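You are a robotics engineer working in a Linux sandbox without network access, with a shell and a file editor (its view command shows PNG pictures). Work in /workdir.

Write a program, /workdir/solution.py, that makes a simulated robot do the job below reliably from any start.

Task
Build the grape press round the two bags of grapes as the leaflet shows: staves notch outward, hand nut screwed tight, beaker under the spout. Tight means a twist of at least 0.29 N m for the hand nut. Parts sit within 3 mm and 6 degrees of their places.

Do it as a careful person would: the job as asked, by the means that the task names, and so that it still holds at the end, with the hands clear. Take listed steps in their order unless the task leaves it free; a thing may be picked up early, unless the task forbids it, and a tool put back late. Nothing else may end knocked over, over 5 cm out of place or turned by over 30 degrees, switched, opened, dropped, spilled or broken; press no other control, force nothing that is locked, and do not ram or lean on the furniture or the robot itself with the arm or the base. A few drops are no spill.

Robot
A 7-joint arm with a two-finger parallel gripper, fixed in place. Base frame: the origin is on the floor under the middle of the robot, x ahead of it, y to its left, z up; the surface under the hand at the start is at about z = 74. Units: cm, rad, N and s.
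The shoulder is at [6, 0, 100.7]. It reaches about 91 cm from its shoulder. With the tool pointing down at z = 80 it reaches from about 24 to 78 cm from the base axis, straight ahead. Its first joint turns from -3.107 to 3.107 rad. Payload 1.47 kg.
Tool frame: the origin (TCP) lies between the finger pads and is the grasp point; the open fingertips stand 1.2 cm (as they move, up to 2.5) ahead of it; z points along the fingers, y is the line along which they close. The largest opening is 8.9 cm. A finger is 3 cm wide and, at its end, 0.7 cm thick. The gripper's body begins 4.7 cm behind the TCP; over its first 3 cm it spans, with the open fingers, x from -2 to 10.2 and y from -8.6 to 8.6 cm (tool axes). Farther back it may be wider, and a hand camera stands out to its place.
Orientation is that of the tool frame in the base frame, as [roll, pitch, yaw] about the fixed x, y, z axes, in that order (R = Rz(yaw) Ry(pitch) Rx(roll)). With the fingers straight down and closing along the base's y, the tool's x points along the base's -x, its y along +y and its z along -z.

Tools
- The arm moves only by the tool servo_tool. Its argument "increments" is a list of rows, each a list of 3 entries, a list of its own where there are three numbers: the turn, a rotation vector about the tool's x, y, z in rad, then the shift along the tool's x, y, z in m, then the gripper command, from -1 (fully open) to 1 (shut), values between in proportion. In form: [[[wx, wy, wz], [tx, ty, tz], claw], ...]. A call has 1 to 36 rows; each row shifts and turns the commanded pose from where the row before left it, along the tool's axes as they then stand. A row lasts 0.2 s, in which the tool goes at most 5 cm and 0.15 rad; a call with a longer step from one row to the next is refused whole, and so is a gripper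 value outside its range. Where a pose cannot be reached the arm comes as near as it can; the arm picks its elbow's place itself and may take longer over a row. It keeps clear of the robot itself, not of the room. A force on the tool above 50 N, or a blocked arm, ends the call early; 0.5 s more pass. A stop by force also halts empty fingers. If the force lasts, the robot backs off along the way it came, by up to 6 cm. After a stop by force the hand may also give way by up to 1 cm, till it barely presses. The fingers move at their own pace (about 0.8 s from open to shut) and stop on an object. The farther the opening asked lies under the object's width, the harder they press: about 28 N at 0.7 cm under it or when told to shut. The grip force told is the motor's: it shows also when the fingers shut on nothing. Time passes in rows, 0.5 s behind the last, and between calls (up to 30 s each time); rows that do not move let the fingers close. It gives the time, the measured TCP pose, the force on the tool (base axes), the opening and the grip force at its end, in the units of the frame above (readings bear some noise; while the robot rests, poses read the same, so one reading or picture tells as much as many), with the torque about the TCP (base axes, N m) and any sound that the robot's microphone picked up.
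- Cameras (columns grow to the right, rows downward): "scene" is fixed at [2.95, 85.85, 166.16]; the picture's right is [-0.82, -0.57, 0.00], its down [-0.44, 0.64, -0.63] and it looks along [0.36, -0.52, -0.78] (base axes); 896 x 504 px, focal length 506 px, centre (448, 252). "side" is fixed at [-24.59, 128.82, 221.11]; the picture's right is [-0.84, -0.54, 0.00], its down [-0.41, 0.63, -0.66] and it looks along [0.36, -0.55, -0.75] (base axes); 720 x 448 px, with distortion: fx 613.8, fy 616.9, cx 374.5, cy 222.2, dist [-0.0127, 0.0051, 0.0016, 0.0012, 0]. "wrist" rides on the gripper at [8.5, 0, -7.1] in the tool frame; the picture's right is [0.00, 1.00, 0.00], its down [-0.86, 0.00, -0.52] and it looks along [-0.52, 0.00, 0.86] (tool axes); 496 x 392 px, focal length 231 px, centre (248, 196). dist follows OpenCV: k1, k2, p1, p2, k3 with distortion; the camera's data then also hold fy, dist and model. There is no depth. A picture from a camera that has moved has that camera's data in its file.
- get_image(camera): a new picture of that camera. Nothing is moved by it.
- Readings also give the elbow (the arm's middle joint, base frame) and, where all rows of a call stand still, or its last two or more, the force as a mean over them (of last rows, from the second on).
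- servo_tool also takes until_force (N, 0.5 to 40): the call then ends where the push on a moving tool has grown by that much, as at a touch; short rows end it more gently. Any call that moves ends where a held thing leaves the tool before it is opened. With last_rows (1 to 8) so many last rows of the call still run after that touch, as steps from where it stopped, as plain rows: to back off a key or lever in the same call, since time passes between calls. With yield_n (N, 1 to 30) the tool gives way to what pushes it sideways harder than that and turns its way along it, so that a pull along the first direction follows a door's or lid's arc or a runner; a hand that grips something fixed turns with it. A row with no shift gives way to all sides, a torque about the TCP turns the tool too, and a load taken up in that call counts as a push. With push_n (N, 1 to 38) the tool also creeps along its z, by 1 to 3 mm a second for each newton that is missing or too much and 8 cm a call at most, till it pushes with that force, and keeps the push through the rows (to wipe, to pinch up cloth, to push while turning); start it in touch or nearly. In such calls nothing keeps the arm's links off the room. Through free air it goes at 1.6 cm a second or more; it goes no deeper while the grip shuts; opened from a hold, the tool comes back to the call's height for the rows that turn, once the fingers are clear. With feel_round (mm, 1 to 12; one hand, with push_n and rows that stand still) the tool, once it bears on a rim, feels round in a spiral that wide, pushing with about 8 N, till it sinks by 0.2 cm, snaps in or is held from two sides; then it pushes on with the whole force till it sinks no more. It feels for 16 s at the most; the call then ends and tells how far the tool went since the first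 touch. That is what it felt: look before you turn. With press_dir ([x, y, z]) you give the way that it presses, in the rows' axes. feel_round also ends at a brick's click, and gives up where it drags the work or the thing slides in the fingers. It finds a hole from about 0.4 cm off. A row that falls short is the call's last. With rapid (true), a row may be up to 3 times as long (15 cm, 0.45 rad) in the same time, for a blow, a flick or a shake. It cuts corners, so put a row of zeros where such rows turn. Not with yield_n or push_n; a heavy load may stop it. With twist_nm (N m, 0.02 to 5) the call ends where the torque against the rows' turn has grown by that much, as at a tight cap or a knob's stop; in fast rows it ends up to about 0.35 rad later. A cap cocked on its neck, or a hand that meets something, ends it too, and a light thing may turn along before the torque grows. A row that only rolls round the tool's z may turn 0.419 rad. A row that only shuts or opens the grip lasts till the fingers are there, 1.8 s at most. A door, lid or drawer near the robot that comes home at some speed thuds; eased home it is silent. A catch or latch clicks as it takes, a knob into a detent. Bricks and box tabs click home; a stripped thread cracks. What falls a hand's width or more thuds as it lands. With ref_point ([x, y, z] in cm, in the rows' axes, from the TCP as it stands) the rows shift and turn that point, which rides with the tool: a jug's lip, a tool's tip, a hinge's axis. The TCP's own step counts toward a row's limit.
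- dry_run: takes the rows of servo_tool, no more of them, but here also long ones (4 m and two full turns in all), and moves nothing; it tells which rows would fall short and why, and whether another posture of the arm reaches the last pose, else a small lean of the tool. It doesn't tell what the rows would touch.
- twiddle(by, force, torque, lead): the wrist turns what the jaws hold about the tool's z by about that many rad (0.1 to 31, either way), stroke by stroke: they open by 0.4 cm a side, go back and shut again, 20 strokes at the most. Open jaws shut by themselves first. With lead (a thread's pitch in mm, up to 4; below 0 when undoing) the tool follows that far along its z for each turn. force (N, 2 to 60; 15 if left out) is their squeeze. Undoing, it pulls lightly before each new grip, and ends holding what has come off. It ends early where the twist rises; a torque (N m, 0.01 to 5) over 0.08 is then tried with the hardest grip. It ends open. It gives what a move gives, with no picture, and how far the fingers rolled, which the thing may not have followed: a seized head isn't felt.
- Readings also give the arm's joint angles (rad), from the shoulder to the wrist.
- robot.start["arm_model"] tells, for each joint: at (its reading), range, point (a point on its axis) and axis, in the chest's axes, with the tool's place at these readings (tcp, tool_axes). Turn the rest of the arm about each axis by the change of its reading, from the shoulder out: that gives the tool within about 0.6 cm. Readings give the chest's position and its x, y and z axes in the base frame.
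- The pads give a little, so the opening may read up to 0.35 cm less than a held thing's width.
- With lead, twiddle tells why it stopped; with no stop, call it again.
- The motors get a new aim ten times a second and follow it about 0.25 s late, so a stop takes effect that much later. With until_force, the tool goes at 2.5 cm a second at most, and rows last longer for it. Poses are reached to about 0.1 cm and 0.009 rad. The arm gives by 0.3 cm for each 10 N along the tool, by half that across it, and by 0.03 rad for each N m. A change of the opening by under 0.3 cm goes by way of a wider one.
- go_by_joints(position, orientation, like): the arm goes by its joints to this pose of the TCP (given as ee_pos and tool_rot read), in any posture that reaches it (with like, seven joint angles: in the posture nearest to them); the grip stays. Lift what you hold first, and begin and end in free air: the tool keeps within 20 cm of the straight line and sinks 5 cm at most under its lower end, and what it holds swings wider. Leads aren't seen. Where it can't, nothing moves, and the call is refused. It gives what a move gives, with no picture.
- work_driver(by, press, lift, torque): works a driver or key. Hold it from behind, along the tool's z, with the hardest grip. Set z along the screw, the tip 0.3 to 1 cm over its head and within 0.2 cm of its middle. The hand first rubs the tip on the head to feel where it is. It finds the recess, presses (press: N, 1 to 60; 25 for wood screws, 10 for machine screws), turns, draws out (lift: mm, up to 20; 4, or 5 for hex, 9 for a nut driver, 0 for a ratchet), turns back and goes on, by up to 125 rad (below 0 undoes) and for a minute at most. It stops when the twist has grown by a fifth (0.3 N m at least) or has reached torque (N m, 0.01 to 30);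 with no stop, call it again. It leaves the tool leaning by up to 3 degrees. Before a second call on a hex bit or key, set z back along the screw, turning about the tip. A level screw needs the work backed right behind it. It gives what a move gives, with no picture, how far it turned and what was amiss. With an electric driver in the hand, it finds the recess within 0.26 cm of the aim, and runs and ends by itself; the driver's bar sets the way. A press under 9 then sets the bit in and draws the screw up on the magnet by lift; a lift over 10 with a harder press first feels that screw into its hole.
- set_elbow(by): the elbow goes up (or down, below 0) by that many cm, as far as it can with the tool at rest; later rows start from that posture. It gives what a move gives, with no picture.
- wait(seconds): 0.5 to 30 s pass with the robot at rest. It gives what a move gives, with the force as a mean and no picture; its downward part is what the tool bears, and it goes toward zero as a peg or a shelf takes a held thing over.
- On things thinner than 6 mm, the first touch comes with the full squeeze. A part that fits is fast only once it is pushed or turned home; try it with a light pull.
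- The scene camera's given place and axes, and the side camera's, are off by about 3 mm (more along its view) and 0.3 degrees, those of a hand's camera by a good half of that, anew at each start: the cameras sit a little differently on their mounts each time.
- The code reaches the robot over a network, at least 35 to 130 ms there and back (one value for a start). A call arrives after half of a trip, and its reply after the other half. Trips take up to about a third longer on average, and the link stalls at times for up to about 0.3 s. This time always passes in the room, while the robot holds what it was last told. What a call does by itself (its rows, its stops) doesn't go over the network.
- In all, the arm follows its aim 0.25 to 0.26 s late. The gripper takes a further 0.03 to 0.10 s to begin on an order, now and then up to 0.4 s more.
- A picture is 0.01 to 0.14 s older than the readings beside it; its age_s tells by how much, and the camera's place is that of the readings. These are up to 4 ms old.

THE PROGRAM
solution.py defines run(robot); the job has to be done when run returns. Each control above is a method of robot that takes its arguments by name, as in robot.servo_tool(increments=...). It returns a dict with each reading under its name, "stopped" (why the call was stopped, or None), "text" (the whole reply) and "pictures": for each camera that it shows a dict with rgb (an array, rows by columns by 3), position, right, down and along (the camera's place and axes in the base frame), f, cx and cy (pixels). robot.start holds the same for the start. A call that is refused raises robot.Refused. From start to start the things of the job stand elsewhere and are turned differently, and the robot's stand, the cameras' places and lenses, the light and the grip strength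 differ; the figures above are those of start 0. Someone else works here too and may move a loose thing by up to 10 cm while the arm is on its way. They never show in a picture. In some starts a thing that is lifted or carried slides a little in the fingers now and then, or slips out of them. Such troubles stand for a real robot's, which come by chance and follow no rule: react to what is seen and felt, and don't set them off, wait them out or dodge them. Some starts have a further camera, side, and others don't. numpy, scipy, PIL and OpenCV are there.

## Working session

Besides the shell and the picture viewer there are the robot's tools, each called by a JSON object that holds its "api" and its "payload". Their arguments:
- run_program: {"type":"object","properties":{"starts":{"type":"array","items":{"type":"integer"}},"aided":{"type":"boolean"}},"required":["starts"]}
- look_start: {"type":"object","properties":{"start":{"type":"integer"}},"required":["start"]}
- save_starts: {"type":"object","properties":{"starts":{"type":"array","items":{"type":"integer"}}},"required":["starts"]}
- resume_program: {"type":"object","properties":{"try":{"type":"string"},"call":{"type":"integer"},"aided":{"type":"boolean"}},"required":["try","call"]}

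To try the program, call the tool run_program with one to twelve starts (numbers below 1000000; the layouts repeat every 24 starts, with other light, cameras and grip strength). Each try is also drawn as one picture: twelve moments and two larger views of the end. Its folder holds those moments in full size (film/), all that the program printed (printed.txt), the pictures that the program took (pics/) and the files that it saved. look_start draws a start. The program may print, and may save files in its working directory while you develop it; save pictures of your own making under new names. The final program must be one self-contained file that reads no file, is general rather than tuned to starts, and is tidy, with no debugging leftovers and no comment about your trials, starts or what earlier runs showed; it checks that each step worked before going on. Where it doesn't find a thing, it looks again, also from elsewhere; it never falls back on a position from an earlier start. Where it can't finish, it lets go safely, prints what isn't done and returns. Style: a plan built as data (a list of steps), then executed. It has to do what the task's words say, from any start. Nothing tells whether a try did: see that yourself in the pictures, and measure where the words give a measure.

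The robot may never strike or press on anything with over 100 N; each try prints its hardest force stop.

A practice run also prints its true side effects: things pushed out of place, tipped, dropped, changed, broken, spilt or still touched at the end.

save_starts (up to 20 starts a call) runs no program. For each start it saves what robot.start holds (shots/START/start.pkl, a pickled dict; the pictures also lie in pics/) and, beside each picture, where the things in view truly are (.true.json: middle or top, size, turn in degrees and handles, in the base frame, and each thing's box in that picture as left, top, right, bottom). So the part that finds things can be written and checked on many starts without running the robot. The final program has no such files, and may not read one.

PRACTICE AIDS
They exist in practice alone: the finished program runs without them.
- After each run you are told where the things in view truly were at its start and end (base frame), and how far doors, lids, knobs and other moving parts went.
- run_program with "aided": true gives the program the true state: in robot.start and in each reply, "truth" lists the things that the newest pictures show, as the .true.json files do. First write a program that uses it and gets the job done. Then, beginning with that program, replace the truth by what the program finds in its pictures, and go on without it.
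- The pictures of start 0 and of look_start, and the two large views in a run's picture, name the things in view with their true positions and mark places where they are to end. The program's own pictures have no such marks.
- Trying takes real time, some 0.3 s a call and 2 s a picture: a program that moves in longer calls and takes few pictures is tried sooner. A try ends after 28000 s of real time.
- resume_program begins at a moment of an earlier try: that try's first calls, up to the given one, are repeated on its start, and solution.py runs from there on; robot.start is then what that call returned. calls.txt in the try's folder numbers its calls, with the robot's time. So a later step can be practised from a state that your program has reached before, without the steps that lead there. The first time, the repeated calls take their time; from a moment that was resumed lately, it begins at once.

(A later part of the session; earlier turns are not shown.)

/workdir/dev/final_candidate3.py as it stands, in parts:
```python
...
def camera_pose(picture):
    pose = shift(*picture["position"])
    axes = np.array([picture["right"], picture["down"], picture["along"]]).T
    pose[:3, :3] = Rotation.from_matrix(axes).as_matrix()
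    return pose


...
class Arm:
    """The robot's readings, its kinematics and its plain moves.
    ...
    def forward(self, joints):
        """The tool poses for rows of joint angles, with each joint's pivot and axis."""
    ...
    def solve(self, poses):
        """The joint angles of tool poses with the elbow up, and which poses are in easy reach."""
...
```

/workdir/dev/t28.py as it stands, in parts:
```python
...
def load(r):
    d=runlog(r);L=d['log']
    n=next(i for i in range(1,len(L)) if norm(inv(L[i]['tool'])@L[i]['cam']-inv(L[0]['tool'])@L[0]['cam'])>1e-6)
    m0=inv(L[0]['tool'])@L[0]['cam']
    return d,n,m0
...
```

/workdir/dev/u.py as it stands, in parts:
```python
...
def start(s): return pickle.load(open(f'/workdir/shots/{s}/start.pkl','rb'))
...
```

```bash
cd /workdir; sed -n '/    def solve/,/^def laden/p' solution.py | head -190; python - <<'E'
import glob,json,numpy as np
num=lambda f:int(f.split('/')[-1].split('_')[0])
for f in sorted(glob.glob('runs/037_start184/pics/*_wrist.json'),key=num):
    if 440<num(f)<580:
        j=json.load(open(f));print(num(f),np.round(j['position'],1),np.round(j['along'],2),np.round(j['right'],2))
E
sed -n 425,500p runs/037_start184/calls.txt | tr '\n' ';'
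```

```text
    def solve(self, poses):
        """The joint angles of tool poses with the elbow up, and which poses are in easy reach."""
        poses = np.reshape(poses, (-1, 4, 4))
        joints = np.tile([0, 0.2, 0, 1.9, 0, 1.0, 0], (len(poses), 1))
        joints[:, 0] = bearing((poses[:, :3, 3] - 25 * poses[:, :3, 2] - self.shoulder).T)
        joints[:, 6] = wrap(joints[:, 0] - bearing(poses[:, :3, 1].T) - pi / 2)
        busy = np.arange(len(poses))
        for _ in range(16):
            reached, pivots, axes = self.forward(joints[busy])
            twist = Rotation.from_matrix(poses[busy, :3, :3] @ reached[:, :3, :3].swapaxes(1, 2))
            error = np.c_[(poses[busy, :3, 3] - reached[:, :3, 3]) / 30, twist.as_rotvec()]
            rows = np.dstack([np.cross(axes, reached[:, None, :3, 3] - pivots) / 30, axes])
            rows[:, 2] = 0
            step = np.linalg.solve(rows @ rows.swapaxes(1, 2) + 1e-3 * np.eye(7), rows @ error[..., None])[..., 0]
            joints[busy] += step / np.maximum(1, np.abs(step).max(axis=1, keepdims=True) / 0.5)
            busy = busy[np.abs(error).max(axis=1) > 1e-3]
            if not len(busy):
                break
        joints = wrap(joints - [0, 0, 0, 1.5, 0, 0, 0]) + [0, 0, 0, 1.5, 0, 0, 0]
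        spare = np.array([0.1, 0.1, 0.1, 0.02, 0.1, 0.1, 0.06])
        easy = ((joints > self.limits[:, 0] + spare) & (joints < self.limits[:, 1] - spare)).all(axis=1)
        easy &= (joints[:, 3] > 0.62) & (joints[:, 5] > 0.15) & (np.abs(joints[:, 4]) < 1.9)
        easy[busy] = False
        return joints, easy

    def stretch(self, poses):
        """About how far the wrist is from the shoulder, and how far the last joint is turned."""
        flange = poses[..., :3, 3] - 24.7 * poses[..., :3, 2] - self.shoulder
        x, y, z = np.moveaxis(np.einsum("...i,...ij->...j", flange, poses[..., :3, :3]), -1, 0)
        return np.hypot(np.hypot(x, y) - 7.6, z), np.abs(np.arctan2(y, x))

    def links(self, joints):
        """Balls along the forearm and the wrist."""
        elbow, wrist, flange = self.forward(joints[None])[1][0, [3, 4, 6]]
        return [Body(BALL, shift(*point)) for point in (*np.linspace(elbow, wrist, 6), (wrist + flange) / 2)]

    def call(self, tool, **arguments):
        """Runs one of the robot's controls. Gives why it was stopped, if it was."""
        self.before = self.pose
        try:
            return self.note(getattr(self.robot, tool)(**arguments))["stopped"]
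        except self.robot.Refused as refusal:
            raise Trouble(f"the robot refused: {refusal}") from refusal

    def jump(self, pose):
        """Goes to a pose by the joints or, if the robot finds no such way, along it in straight pieces."""
        joints = self.solve(pose)[0][0]
        try:
            stopped = self.call("go_by_joints", position=pose[:3, 3].tolist(), like=joints.tolist(),
                                orientation=Rotation.from_matrix(pose[:3, :3]).as_euler("xyz").tolist())
        except Trouble:
            path = np.linspace(self.joints, joints, int(np.abs(joints - self.joints).max() / 0.3) + 2)[1:]
            return next(filter(None, map(self.glide, [*self.forward(path)[0][:-1], pose])), None)
        self.aim, self.adrift = self.pose if stopped else pose, bool(stopped)
        return stopped

    def glide(self, pose, step=2.0, **options):
        """Goes straight to a pose in steps of that many cm."""
        six = unscrew(inv(self.aim) @ pose)
        count = min(36, int(max(norm(six[:3]) / step, norm(six[3:]) / min(0.12, 0.1 * step))) + 1)
        rows = [[(six[3:] / count).tolist(),
                 (six[:3] @ turn(*six[3:] * i / count)[:3, :3] / count / 100).tolist(), self.claw]
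                for i in range(count)]
        stopped = self.call("servo_tool", increments=rows, **options)
        if stopped:
            gone, scale = unscrew(inv(self.aim) @ self.pose), np.repeat([1, 100], 3)
            pose = self.aim @ screw(six * np.clip(gone * scale @ six / (six * scale @ six + 1e-9), 0, 1))
            self.adrift = True
        elif self.adrift:
            pose = shift(*0.4 * (self.pose - pose)[:3, 3]) @ pose
        self.aim = pose if apart(self.pose, pose)[0] < 0.6 else self.pose
        return stopped

    def twiddle(self, **arguments):
        stopped = self.call("twiddle", **arguments)
        self.aim = self.pose
        return stopped

    def grip(self, opening):
        self.claw = float(np.clip(1 - 2 * opening / self.widest, -1, 1))
        return self.call("servo_tool", increments=[[[0, 0, 0], [0, 0, 0], self.claw]] * 3)


# ---------------------------------------------------------------- choosing grips and routes

CRUISE = TABLE + 8.5
# Ways to bring a pose within reach: so far toward the robot, with so much lean.
EASINGS = ((0, 0), (0, 0.1), (0, 0.2), (2, 0), (2, 0.3), (5, 0), (5, 0.4), (10, 0), (10, 0.4), (16, 0),
           (-5, 0), (-10, 0))


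def waypoints(way, step=1.5):
    """Points along a way that ends at the origin, from its end outward."""
    corners = np.array([*way, (0, 0, 0)], float)[::-1]
    return np.vstack([np.linspace(a, b, int(norm(b - a) / step) + 1, endpoint=False)
                      for a, b in zip(corners, corners[1:])] + [corners[-1]])


def escape(scene, part, fixed):
    """The way to lift a part: straight up or, from under something fixed, first aside."""
    least = min(gap(part, fixed), 0) - 0.15

    def free(way, margin):
        above = [np.add(way[0], (0, 0, z)) for z in range(0, 14, 2)]
        return (all(gap(part.shifted(offset), fixed) > least for offset in waypoints(way, 0.7))
                and all(gap(part.shifted(offset), fixed) > margin for offset in above))

    outward = bearing(part.middle - scene.press[:3, 3])
    asides = [circle(reach, 1, outward + swing)[0] for reach in (2, 4, 6, 9) for swing in (0, 0.8, -0.8, 1.6, -1.6, pi)]
    ways = (((*aside, 4), (*aside, 0.3)) for aside in asides)
    return LIFT if free(LIFT, least) else next((way for way in ways if free(way, 0.8)), LIFT)


class Holds:
    """What it costs to hold a part at a seat, for each of its twins and grips.

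    The hand has to be free along the seat's way. To pick the part up it also comes in along its fingers.
    A part that is `held` at some width has one grip only, and that may be a closer fit.
    """

    def __init__(self, arm, scene, part, seat, picking=True, held=None, ignored=()):
        self.arm, self.scene, self.picking, self.margin = arm, scene, picking, -0.08 if held else 0.1
        self.seat, self.others = seat, scene.bodies(part, *ignored)
        offsets = np.vstack([waypoints(seat.way), waypoints(seat.way_out)])
        self.offsets = np.unique(offsets[:, ::-1], axis=0)[:, ::-1]
        self.grips, self.widths, self.grip_cost = part.kind.grips
        last = seat.shifted((0, 0, seat.slack))
        self.touchy = self.others if held else [last, *self.others]
        if held:
            self.grips, self.widths, self.grip_cost = inv(part.pose)[None], np.array([held]), np.zeros(1)
        self.poses = last.pose @ part.kind.twins
        tools = self.poses[:, None] @ self.grips
        reach, roll = arm.stretch(tools)
        lean = np.arccos(np.clip(-tools[..., 2, 2], -1, 1))
        self.cost = np.float32(0.5 * lean + lean ** 2 + 2 * np.abs(tools[..., 2, 1]) + 0.03 * roll ** 2
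                               + 0.15 * np.maximum(reach - 60, 0) + 2 * np.maximum(roll - 2.6, 0))
        for tool in scene.shunned:
            self.cost += 1.5 * np.exp(-np.sum(((tools - tool) * [2, 2, 2, 0.5]) ** 2, axis=(2, 3)))
        self.cost[(reach > 65) | (lean > 1.35)] = np.inf
        for width in set(self.widths):
            some = np.isfinite(self.cost) & (self.widths == width)
            heights = tools[some][:, 2, :3] @ arm.hand(opening=width).shape.corners.T
            floor = min(seat.lowest, TABLE + BOARD) + self.margin - 0.1
            self.cost[some] += np.where(heights.min(axis=1) + tools[some][:, 2, 3] > floor, 0, np.inf)
        self.least = self.cost.min(axis=0)
        self.openings = {}

    def clearance(self, tool, opening, stations):
        """The least room that the hand has at some stations. Less is needed below than beside it."""
        if self.scene.clearance(self.arm.hand(tool, opening), self.touchy, 0.1) < self.margin - 0.05:
            return -1
        least = 0.3
        for station in stations:
            if least > self.margin:
                least = self.scene.clearance(self.arm.hand(shift(z=0.2) @ station, opening), self.others, least)
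        return least

    def check(self, grip):
        """Looks closely at a grip's cheapest twin and corrects its cost. Tells if that was done before."""
        at = self.cost[:, grip].argmin(), grip
        if at in self.openings:
            return True
        tool, width = self.poses[at[0]] @ self.grips[grip], self.widths[grip]
        along = [shift(*offset) @ tool for offset in self.offsets]
        inward = [tool @ shift(z=-back) for back in (0, 1.5, 3, 4.5)] if self.picking else []
        self.openings[at] = width + 0.3
        least = self.clearance(tool, self.openings[at], along + [shift(z=z) @ along[-1] for z in (2.5, 5)])
        if least > self.margin and self.picking:
            for spare in (1.6, 1.0, 0.6):
                self.openings[at] = min(width + spare, self.arm.widest)
                room = self.clearance(tool, self.openings[at], inward + [shift(z=z) @ inward[-1] for z in (2.5, 5)])
                if room > 0.15:
                    break
                self.cost[at] += 0.3
            least = min(least, room)
        if least > self.margin and self.in_reach([tool, along[-1], *inward[-1:]]):
            self.cost[at] += 4 * (0.3 - least) - 0.1
        else:
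            self.cost[at] = np.inf
        self.least[grip] = self.cost[:, grip].min()
        return False

    def in_reach(self, tools):
        joints, easy = self.arm.solve(tools)
        return easy.all() and all(self.scene.clearance(ball, self.others) > 0.9 for ball in self.arm.links(joints[0]))

    def hold(self, grip):
        """The tool pose, the part's pose and the fingers' opening for a checked grip."""
        twin = self.cost[:, grip].argmin()
        return self.poses[twin] @ self.grips[grip], self.poses[twin], self.openings[twin, grip]
443 [51.2  6.4 93.7] [-0.23 -0.59 -0.77] [ 0.57 -0.73  0.38]
445 [ 47.9 -17.9  93.7] [-0.08  0.63 -0.77] [-0.74 -0.56 -0.38]
449 [57.6 -6.2 90.2] [-0.52  0.04 -0.86] [-0.08 -1.    0.  ]
455 [57.5 -6.3 93.2] [-0.51  0.04 -0.86] [-0.08 -1.    0.  ]
458 [ 40.3  37.7 103.4] [ 0.54  0.   -0.84] [-0.  1.  0.]
461 [ 39.1  37.6 101.6] [ 0.52  0.01 -0.86] [-0.01  1.    0.  ]
471 [ 47.6  49.5 105.8] [ 0.18 -0.78 -0.6 ] [ 0.95  0.3  -0.11]
473 [ 45.   25.2 105. ] [ 0.19  0.65 -0.74] [-0.98  0.08 -0.18]
475 [37.7 -3.9 92.7] [-0.44 -0.46 -0.77] [ 0.26 -0.89  0.38]
477 [ 25.4 -21.6  94.5] [ 0.25  0.45 -0.86] [-0.87  0.49  0.  ]
481 [33.1 -3.8 89.1] [-0.16 -0.49 -0.85] [ 0.95 -0.3  -0.  ]
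484 [34.6 -5.2 94.4] [-0.25 -0.46 -0.85] [ 0.88 -0.48  0.  ]
486 [ 25.3 -21.7  94.4] [ 0.25  0.46 -0.85] [-0.88  0.48  0.  ]
488 [30.8  7.5 97.7] [-0.01 -0.8  -0.6 ] [ 0.99 -0.1   0.11]
491 [ 21.1  -6.  104.4] [ 0.49 -0.5  -0.71] [0.78 0.62 0.09]
510 [46.   0.3 98.8] [-0.53 -0.55 -0.64] [ 0.82 -0.51 -0.24]
512 [ 27.4  -1.7 104.3] [ 0.14 -0.5  -0.86] [ 0.96  0.27 -0.  ]
530 [  8.  -18.6  95.6] [ 0.71  0.51 -0.48] [-0.64  0.76 -0.14]
532 [ 20.5 -22.1 104.3] [ 0.41  0.32 -0.86] [-0.61  0.79  0.  ]
534 [ 38.8 -23.4 104.7] [-0.26  0.39 -0.88] [-0.93  0.15  0.34]
536 [ 42.5 -17.6 104.7] [-0.45  0.18 -0.88] [-0.77 -0.58  0.27]
538 [43.  -7.6 92.6] [-0.45 -0.45 -0.77] [ 0.24 -0.89  0.38]
540 [ 27.4 -22.8  94.4] [ 0.41  0.31 -0.86] [-0.6  0.8 -0. ]
542 [43.  -7.6 92.7] [-0.45 -0.45 -0.77] [ 0.25 -0.89  0.38]
544 [ 27.4 -22.7  94.5] [ 0.41  0.31 -0.86] [-0.6  0.8  0. ]
548 [37.5 -7.3 89.1] [-0.13 -0.5  -0.85] [ 0.97 -0.25 -0.  ]
554 [37.5 -7.3 93.1] [-0.13 -0.5  -0.85] [ 0.97 -0.25 -0.  ]
559 [ 51.8  37.7 104. ] [-0.48 -0.   -0.88] [ 0. -1. -0.]
562 [ 53.3  37.7 101.8] [-0.48 -0.   -0.87] [ 0. -1.  0.]
571 [ 53.5  47.5 104.5] [-0.5  -0.51 -0.7 ] [ 0.71 -0.71  0.  ]
573 [ 45.9  25.9 105.9] [-0.22  0.76 -0.6 ] [-0.93 -0.36 -0.11]
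575 [23.6 40.3 92.4] [ 0.37 -0.51 -0.77] [0.92 0.1  0.38]
577 [39.7 24.2 93.6] [-0.57  0.48 -0.66] [-0.64 -0.77 -0.  ]
425 702.4 s get_image;426 707.2 s go_by_joints;427 707.3 s get_image;428 711.1 s go_by_joints;429 711.2 s get_image;430 713.8 s go_by_joints;431 713.8 s get_image;432 715.9 s servo_tool;433 720.3 s go_by_joints;434 721.2 s go_by_joints;435 721.3 s get_image;436 722.3 s go_by_joints;437 723.2 s go_by_joints;438 723.3 s get_image;439 727.5 s go_by_joints;440 727.6 s get_image;441 731.6 s go_by_joints;442 731.7 s get_image;443 734.5 s go_by_joints;444 734.6 s get_image;445 739.0 s go_by_joints;446 740.0 s go_by_joints;447 742.5 s go_by_joints;448 744.0 s servo_tool;449 745.3 s go_by_joints;450 746.2 s go_by_joints;451 747.2 s go_by_joints;452 748.2 s go_by_joints;453 749.2 s go_by_joints;454 750.1 s go_by_joints;455 751.3 s go_by_joints;456 753.3 s servo_tool;457 754.9 s servo_tool;458 756.5 s servo_tool;459 757.8 s servo_tool;460 759.2 s servo_tool;461 759.2 s get_image;462 761.3 s go_by_joints;463 761.5 s get_image;464 763.1 s servo_tool;465 764.4 s servo_tool;466 765.8 s servo_tool;467 767.2 s servo_tool;468 768.5 s servo_tool;469 769.9 s servo_tool;470 771.4 s servo_tool;471 773.1 s servo_tool;472 774.5 s servo_tool;473 776.0 s servo_tool;474 776.8 s servo_tool;475 777.5 s servo_tool;476 778.3 s servo_tool;477 779.0 s servo_tool;478 779.8 s servo_tool;479 779.9 s get_image;480 781.6 s go_by_joints;481 781.7 s get_image;482 783.4 s go_by_joints;483 783.5 s get_image;484 785.1 s go_by_joints;485 785.1 s get_image;486 788.4 s go_by_joints;487 788.4 s get_image;488 791.5 s go_by_joints;489 791.6 s get_image;490 795.0 s go_by_joints;491 795.0 s get_image;492 798.1 s go_by_joints;493 798.2 s get_image;494 800.2 s servo_tool;495 805.5 s go_by_joints;496 806.4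 s go_by_joints;497 806.4 s get_image;498 809.0 s servo_tool;499 810.6 s servo_tool;500 812.8 s servo_tool;
```

View /workdir/runs/037_start184/film.png

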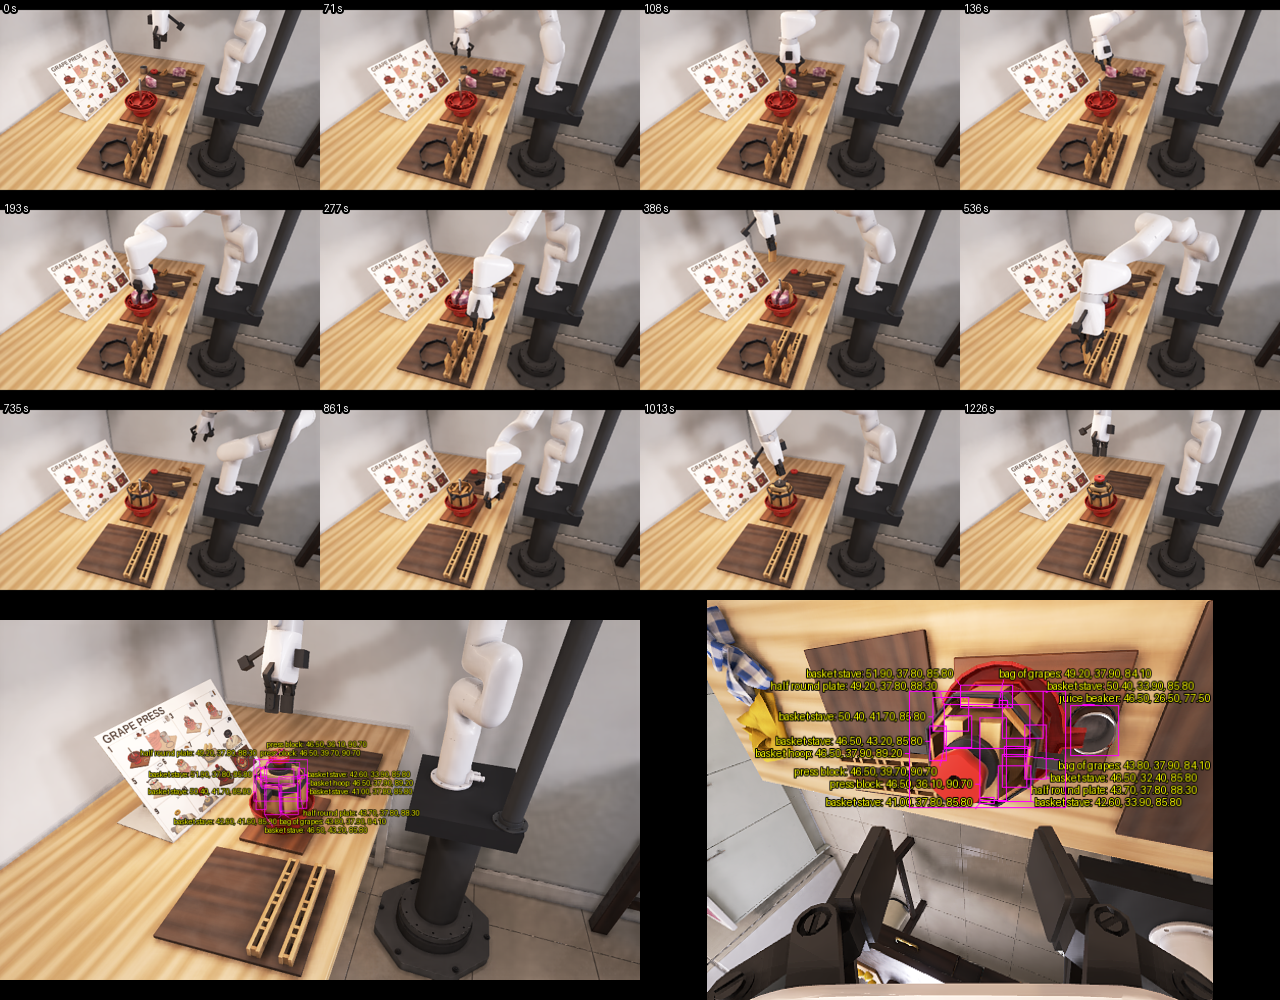

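```bash
cd /workdir/dev; export OMP_NUM_THREADS=1 OPENBLAS_NUM_THREADS=1; sed -n 1,40p lib.py | cut -c1-200; cat > t41.py <<'E'
from lib import *
import json,types
st=pickle.load(open('/workdir/shots/16/start.pkl','rb'))
arm=Arm(types.SimpleNamespace(start=st))
mount=inv(arm.pose)@camera_pose(st['pictures']['wrist'])
print(arm.limits.round(2).tolist()); print(arm.forward(np.zeros((1,7)))[1][0].round(1))
num=lambda f:int(f.split('/')[-1].split('_')[0])
for f in sorted(glob.glob('/workdir/runs/037_start184/pics/*_wrist.json'),key=num):
    if 474<num(f)<545:
        T=camera_pose(json.load(open(f)))@inv(mount);j,e=arm.solve(T);pv=arm.forward(j)[1][0]
        print(num(f),T[:3,3].round(0),j[0].round(2),e,'elbow',pv[3].round(0),'wrist',pv[4].round(0))
E
python t41.py
```

```text
from u import *
import time,sys
for _f in sorted(glob.glob('/workdir/dev/src/*.py')): exec(compile(open(_f).read(),_f,'exec'))
def draw(v,bodies,c=None,half=80,sc=4,col=(0,255,0),others=()):
    if half:
        c=v.project(moved(bodies[0][1],bodies[0][0].middle) if c is None else c); x0,y0=np.round(c-half).astype(int); size=(int(2*half*sc),)*2
    else: x0=y0=0; size=tuple(np.int32(v.size*sc))
    M=np.float32([[sc,0,-x0*sc],[0,sc,-y0*sc]]); im=cv2.warpAffine(v.rgb[:,:,::-1],M,size,flags=cv2.INTER_CUBIC)
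    for s,T in bodies:
        for p in v.project(moved(T,s.points[v.visible(s,T,others)])): cv2.circle(im,tuple(np.int32((p-[x0,y0])*sc*16)),16 if sc>2 else 8,col,-1,cv2.LINE_AA,4)
    return im
def survey(s):
    d=pickle.load(open(glob.glob(f'/workdir/runs/00[89]_start{s}/survey.pkl')[0],'rb'))
    d['V']=[View(p,T@d['mount'],Body(hand_shape(round(o,1)),T)) for p,T,o in d['log']]
    d['S']=View(d['scene'],camera_pose(d['scene']))
    return d
KINDS={k.name:k for k in (BEAKER,BAG,STAVE,HOOP,PLATE,BLOCK,DISC,WASHER,NUT)}
KINDS['plate']=PLATE
NAME={'juice beaker':'beaker','bag of grapes':'bag','half round plate':'half plate','press block':'block','basket stave':'stave','basket hoop':'hoop'}
def truepose(t):
    k=KINDS[NAME[t['name']]];return k,shift(*t['centre'])@turn(z=np.radians(t['yaw']))@shift(*-k.shape.middle)
def label(im,s): cv2.putText(im,str(s),(2,14),0,.45,(255,255,0)); return im
def rundir(r): return sorted(glob.glob(f'/workdir/runs/*_start{r}' if isinstance(r,int) else f'/workdir/runs/{r}*'))[-1]
def runlog(r):
    d=pickle.load(open(rundir(r)+'/log.pkl','rb'))
    d['fixb']=[Body(PRESS,d['press'])]+[Body(s,p) for s,p in zip(FIXTURES,d['fix'])]
    return d
def vw(d,i):
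    e=d['log'][i];return View(dict(rgb=cv2.imdecode(e['png'],1),f=e['f'],cx=e['c'][0],cy=e['c'][1]),e['tool']@d['mount'],Body(hand_shape(round(e['opening'],1)),e['tool']))
def show(r,idx,half=0,sc=1,n=3,out='a',plain=False):
    d=runlog(r);ims=[]
    for i in idx:
        e=d['log'][i];B=[(KINDS[k].shape,p) for k,p in e['fits'][-1:]];c=moved(B[0][1],B[0][0].middle) if B else moved(e['tool'],[0,0,3])
        ims.append(label(draw(vw(d,i),[] if plain else B,c=c,half=half,sc=sc),i))
    cv2.imwrite(f'/workdir/v/{out}.png',grid(ims,n))
from scipy.spatial import cKDTree
def mfit(make,par,sets,free=None,reaches=(3,2,2,1.5,1.5,1,1)):
    """sets: list of [pose,views,others,leeway]; shared params"""
    par=dict(par);free=free or list(par);m=len(free)
    for reach in reaches:
[[-3.05, 3.05], [-2.02, 2.06], [-3.05, 3.05], [-0.05, 3.16], [-3.05, 3.05], [-1.66, 3.11], [-3.05, 3.05]]
[[  6.    0.  100.7]
 [  6.    0.  100.7]
 [  6.   -0.  130. ]
 [ 11.3   0.  130. ]
 [  3.5   0.  164.2]
 [  3.5   0.  164.2]
 [ -4.1  -0.  173.9]]
475 [30. -9. 87.] [-0.1  -0.75  0.    3.02 -0.52  0.82 -0.02] [ True] elbow [-10.   2. 126.] wrist [ 21.  -1. 109.]
477 [ 29. -14.  87.] [-0.54 -0.57  0.    2.84 -0.    0.87  1.54] [ True] elbow [ -4.   6. 128.] wrist [ 23. -10. 112.]
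481 [ 31. -12.  82.] [-0.45 -0.41  0.    2.91 -0.01  0.64 -1.71] [ True] elbow [ -0.   3. 130.] wrist [ 24.  -9. 107.]
484 [ 31. -13.  87.] [-0.47 -0.56  0.    2.83 -0.    0.87 -1.54] [ True] elbow [ -4.   5. 128.] wrist [ 24.  -9. 112.]
486 [ 29. -14.  87.] [-0.55 -0.57  0.    2.84  0.    0.87  1.52] [ True] elbow [ -4.   6. 128.] wrist [ 23. -10. 112.]
488 [30. -3. 94.] [ 0.23 -0.86  0.    2.83 -0.42  1.22 -1.07] [ True] elbow [-12.  -4. 124.] wrist [ 21.   4. 118.]
491 [ 28. -13. 100.] [-0.56 -1.06  0.    2.8   0.01  1.16 -2.8 ] [ True] elbow [-14.  12. 119.] wrist [ 16.  -6. 122.]
510 [40. -8. 95.] [-0.11 -0.11  0.    2.2  -0.17  1.4  -1.11] [ True] elbow [  8.  -0. 130.] wrist [ 41.  -4. 120.]
512 [ 30. -10.  97.] [-0.4  -0.78  0.    2.67 -0.    1.26 -2.23] [ True] elbow [-10.   6. 125.] wrist [ 23.  -7. 122.]
530 [ 16. -12.  94.] [-1.64 -1.17  0.    2.96  0.46  1.64  0.73] [ True] elbow [  8.  25. 117.] wrist [  5. -10. 117.]
532 [ 27. -17.  97.] [-0.67 -0.72  0.    2.63  0.    1.23  1.81] [ True] elbow [ -6.  10. 126.] wrist [ 21. -12. 122.]
534 [ 37. -16.  97.] [-0.32 -0.16  0.    2.2  -0.24  1.42  1.46] [ True] elbow [  7.  -0. 130.] wrist [ 39. -11. 122.]
536 [ 36. -13.  97.] [-0.21 -0.43  0.    2.45 -0.3   1.22  0.81] [ True] elbow [ -1.   2. 130.] wrist [ 32.  -6. 121.]
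538 [ 35. -12.  87.] [-0.23 -0.45  0.    2.85 -0.6   0.69 -0.03] [ True] elbow [ -2.   2. 129.] wrist [ 26.  -5. 110.]
540 [ 34. -18.  87.] [-0.56 -0.33  0.    2.66  0.    0.81  1.93] [ True] elbow [  2.   2. 130.] wrist [ 28. -14. 112.]
542 [ 35. -12.  87.] [-0.23 -0.45  0.    2.85 -0.59  0.68 -0.04] [ True] elbow [ -2.   2. 129.] wrist [ 26.  -5. 110.]
544 [ 34. -18.  87.] [-0.56 -0.33  0.    2.66  0.    0.81  1.94] [ True] elbow [  2.   2. 130.] wrist [ 28. -14. 112.]
```

```bash
cd /workdir; python - <<'E'
from PIL import Image
im=Image.new('RGB',(1792,1008))
for i,f in enumerate(['runs/037_start184/film/08_735s.png','shots/0/pics/000_scene.png','shots/0/pics/000_side.png','shots/19/pics/000_scene.png']):
    try: im.paste(Image.open(f),(896*(i%2),504*(i//2)))
    except Exception as e: print(e)
im.save('v/post.png')
E
ls shots/0/pics
```

```text
000_scene.json
000_scene.png
000_scene.true.json
000_side.json
000_side.png
000_side.true.json
000_wrist.json
000_wrist.png
000_wrist.true.json
```

View /workdir/v/post.png

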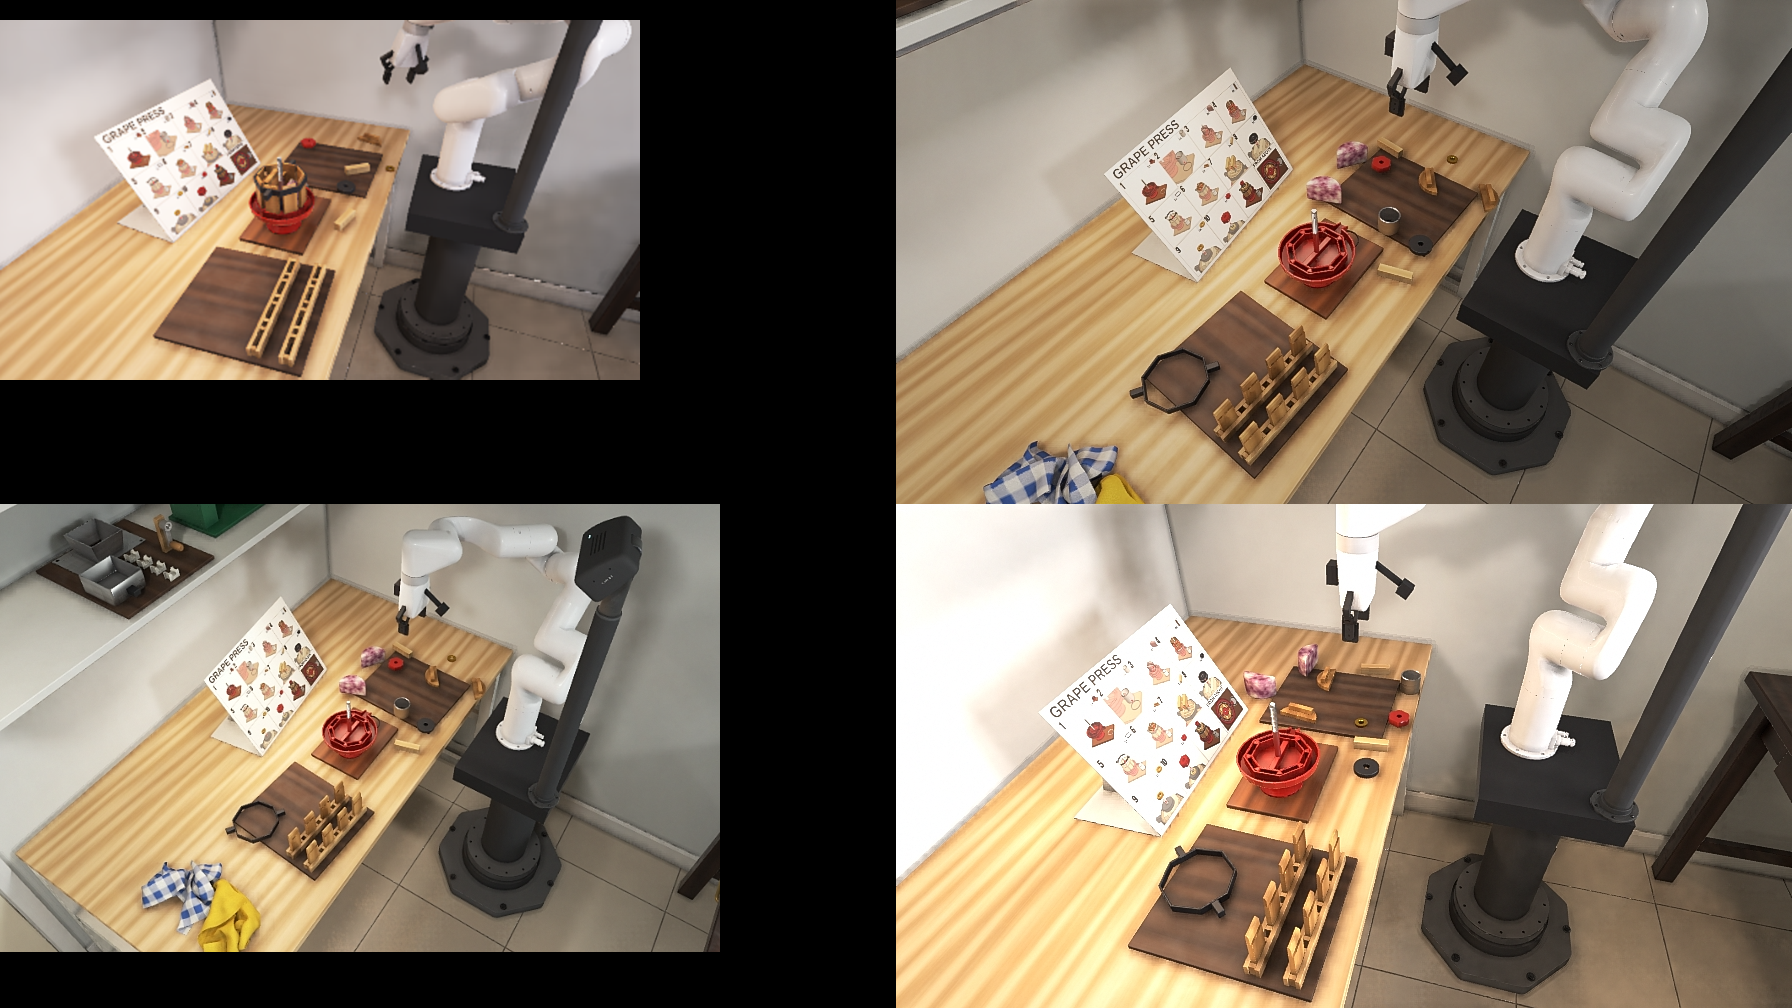

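```bash
cd /workdir; md5sum solution.py dev/final_candidate3.py; wc -l dev/src/*; cat dev/src/e_arm.py
```

```text
fa3e3b694d9de6fb726327d41e63958f  solution.py
fa3e3b694d9de6fb726327d41e63958f  dev/final_candidate3.py
   227 dev/src/a_geom.py
   116 dev/src/b_models.py
   159 dev/src/bb_kinds.py
   219 dev/src/c_vision.py
   124 dev/src/d_search.py
   236 dev/src/dd_scene.py
   136 dev/src/e_arm.py
   324 dev/src/f_plan.py
   571 dev/src/g_job.py
  2112 total


# ---------------------------------------------------------------- the arm

class Trouble(Exception):
    """A step did not work out."""


class Arm:
    """The robot's readings, its kinematics and its plain moves.

    `aim` is the commanded pose. After a stop it is `adrift`: known only roughly.
    """

    def __init__(self, robot):
        self.robot = robot
        model = robot.start["arm_model"]
        chest = shift(*robot.start["chest position"])
        chest[:3, :3] = np.transpose(robot.start["chest axes"])
        self.rest, self.limits = np.array(model["at"]), np.array(model["range"])
        self.pivots = moved(chest, model["point"])
        self.axes = unit(np.array(model["axis"]) @ chest[:3, :3].T)
        self.rest_pose = shift(*moved(chest, model["tcp"]))
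        self.rest_pose[:3, :3] = Rotation.from_matrix(
            chest[:3, :3] @ np.transpose(model["tool_axes"])).as_matrix()
        self.shoulder = self.pivots[1]
        self.note(robot.start)
        self.aim = self.before = self.pose
        self.adrift = False
        self.widest = max(self.opening, 8.8)
        self.claw = -1.0

    def note(self, reply):
        self.pose = shift(*reply["ee_pos"])
        self.pose[:3, :3] = Rotation.from_euler("xyz", reply["tool_rot"]).as_matrix()
        self.joints = np.array(reply["joint angles"])
        self.opening = reply["opening"]
        return reply

    def hand(self, pose=None, opening=None):
        opening = self.opening if opening is None else opening
        return Body(hand_shape(round(opening, 1)), self.pose if pose is None else pose)

    def forward(self, joints):
        """The tool poses for rows of joint angles, with each joint's pivot and axis."""
        chain, pivots, axes = np.tile(np.eye(4), (len(joints), 1, 1)), [], []
        for pivot, axis, angles in zip(self.pivots, self.axes, (joints - self.rest).T):
            pivots.append(chain[:, :3, :3] @ pivot + chain[:, :3, 3])
            axes.append(chain[:, :3, :3] @ axis)
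            link = np.tile(np.eye(4), (len(joints), 1, 1))
            link[:, :3, :3] = Rotation.from_rotvec(np.outer(angles, axis)).as_matrix()
            link[:, :3, 3] = pivot - link[:, :3, :3] @ pivot
            chain = chain @ link
        return chain @ self.rest_pose, np.stack(pivots, axis=1), np.stack(axes, axis=1)

    def solve(self, poses):
        """The joint angles of tool poses with the elbow up, and which poses are in easy reach."""
        poses = np.reshape(poses, (-1, 4, 4))
        joints = np.tile([0, 0.2, 0, 1.9, 0, 1.0, 0], (len(poses), 1))
        joints[:, 0] = bearing((poses[:, :3, 3] - 25 * poses[:, :3, 2] - self.shoulder).T)
        joints[:, 6] = wrap(joints[:, 0] - bearing(poses[:, :3, 1].T) - pi / 2)
        busy = np.arange(len(poses))
        for _ in range(16):
            reached, pivots, axes = self.forward(joints[busy])
            twist = Rotation.from_matrix(poses[busy, :3, :3] @ reached[:, :3, :3].swapaxes(1, 2))
            error = np.c_[(poses[busy, :3, 3] - reached[:, :3, 3]) / 30, twist.as_rotvec()]
            rows = np.dstack([np.cross(axes, reached[:, None, :3, 3] - pivots) / 30, axes])
            rows[:, 2] = 0
            step = np.linalg.solve(rows @ rows.swapaxes(1, 2) + 1e-3 * np.eye(7), rows @ error[..., None])[..., 0]
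            joints[busy] += step / np.maximum(1, np.abs(step).max(axis=1, keepdims=True) / 0.5)
            busy = busy[np.abs(error).max(axis=1) > 1e-3]
            if not len(busy):
                break
        joints = wrap(joints - [0, 0, 0, 1.5, 0, 0, 0]) + [0, 0, 0, 1.5, 0, 0, 0]
        spare = np.array([0.1, 0.1, 0.1, 0.02, 0.1, 0.1, 0.06])
        easy = ((joints > self.limits[:, 0] + spare) & (joints < self.limits[:, 1] - spare)).all(axis=1)
        easy &= (joints[:, 3] > 0.62) & (joints[:, 5] > 0.15) & (np.abs(joints[:, 4]) < 1.9)
        easy[busy] = False
        return joints, easy

    def stretch(self, poses):
        """About how far the wrist is from the shoulder, and how far the last joint is turned."""
        flange = poses[..., :3, 3] - 24.7 * poses[..., :3, 2] - self.shoulder
        x, y, z = np.moveaxis(np.einsum("...i,...ij->...j", flange, poses[..., :3, :3]), -1, 0)
        return np.hypot(np.hypot(x, y) - 7.6, z), np.abs(np.arctan2(y, x))

    def links(self, joints):
        """Balls along the forearm and the wrist."""
        elbow, wrist, flange = self.forward(joints[None])[1][0, [3, 4, 6]]
        return [Body(BALL, shift(*point)) for point in (*np.linspace(elbow, wrist, 6), (wrist + flange) / 2)]

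    def call(self, tool, **arguments):
        """Runs one of the robot's controls. Gives why it was stopped, if it was."""
        self.before = self.pose
        try:
            return self.note(getattr(self.robot, tool)(**arguments))["stopped"]
        except self.robot.Refused as refusal:
            raise Trouble(f"the robot refused: {refusal}") from refusal

    def jump(self, pose):
        """Goes to a pose by the joints or, if the robot finds no such way, along it in straight pieces."""
        joints = self.solve(pose)[0][0]
        try:
            stopped = self.call("go_by_joints", position=pose[:3, 3].tolist(), like=joints.tolist(),
                                orientation=Rotation.from_matrix(pose[:3, :3]).as_euler("xyz").tolist())
        except Trouble:
            path = np.linspace(self.joints, joints, int(np.abs(joints - self.joints).max() / 0.3) + 2)[1:]
            return next(filter(None, map(self.glide, [*self.forward(path)[0][:-1], pose])), None)
        self.aim, self.adrift = self.pose if stopped else pose, bool(stopped)
        return stopped

    def glide(self, pose, step=2.0, **options):
        """Goes straight to a pose in steps of that many cm."""
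        six = unscrew(inv(self.aim) @ pose)
        count = min(36, int(max(norm(six[:3]) / step, norm(six[3:]) / min(0.12, 0.1 * step))) + 1)
        rows = [[(six[3:] / count).tolist(),
                 (six[:3] @ turn(*six[3:] * i / count)[:3, :3] / count / 100).tolist(), self.claw]
                for i in range(count)]
        stopped = self.call("servo_tool", increments=rows, **options)
        if stopped:
            gone, scale = unscrew(inv(self.aim) @ self.pose), np.repeat([1, 100], 3)
            pose = self.aim @ screw(six * np.clip(gone * scale @ six / (six * scale @ six + 1e-9), 0, 1))
            self.adrift = True
        elif self.adrift:
            pose = shift(*0.4 * (self.pose - pose)[:3, 3]) @ pose
        self.aim = pose if apart(self.pose, pose)[0] < 0.6 else self.pose
        return stopped

    def twiddle(self, **arguments):
        stopped = self.call("twiddle", **arguments)
        self.aim = self.pose
        return stopped

    def grip(self, opening):
        self.claw = float(np.clip(1 - 2 * opening / self.widest, -1, 1))
        return self.call("servo_tool", increments=[[[0, 0, 0], [0, 0, 0], self.claw]] * 3)
```

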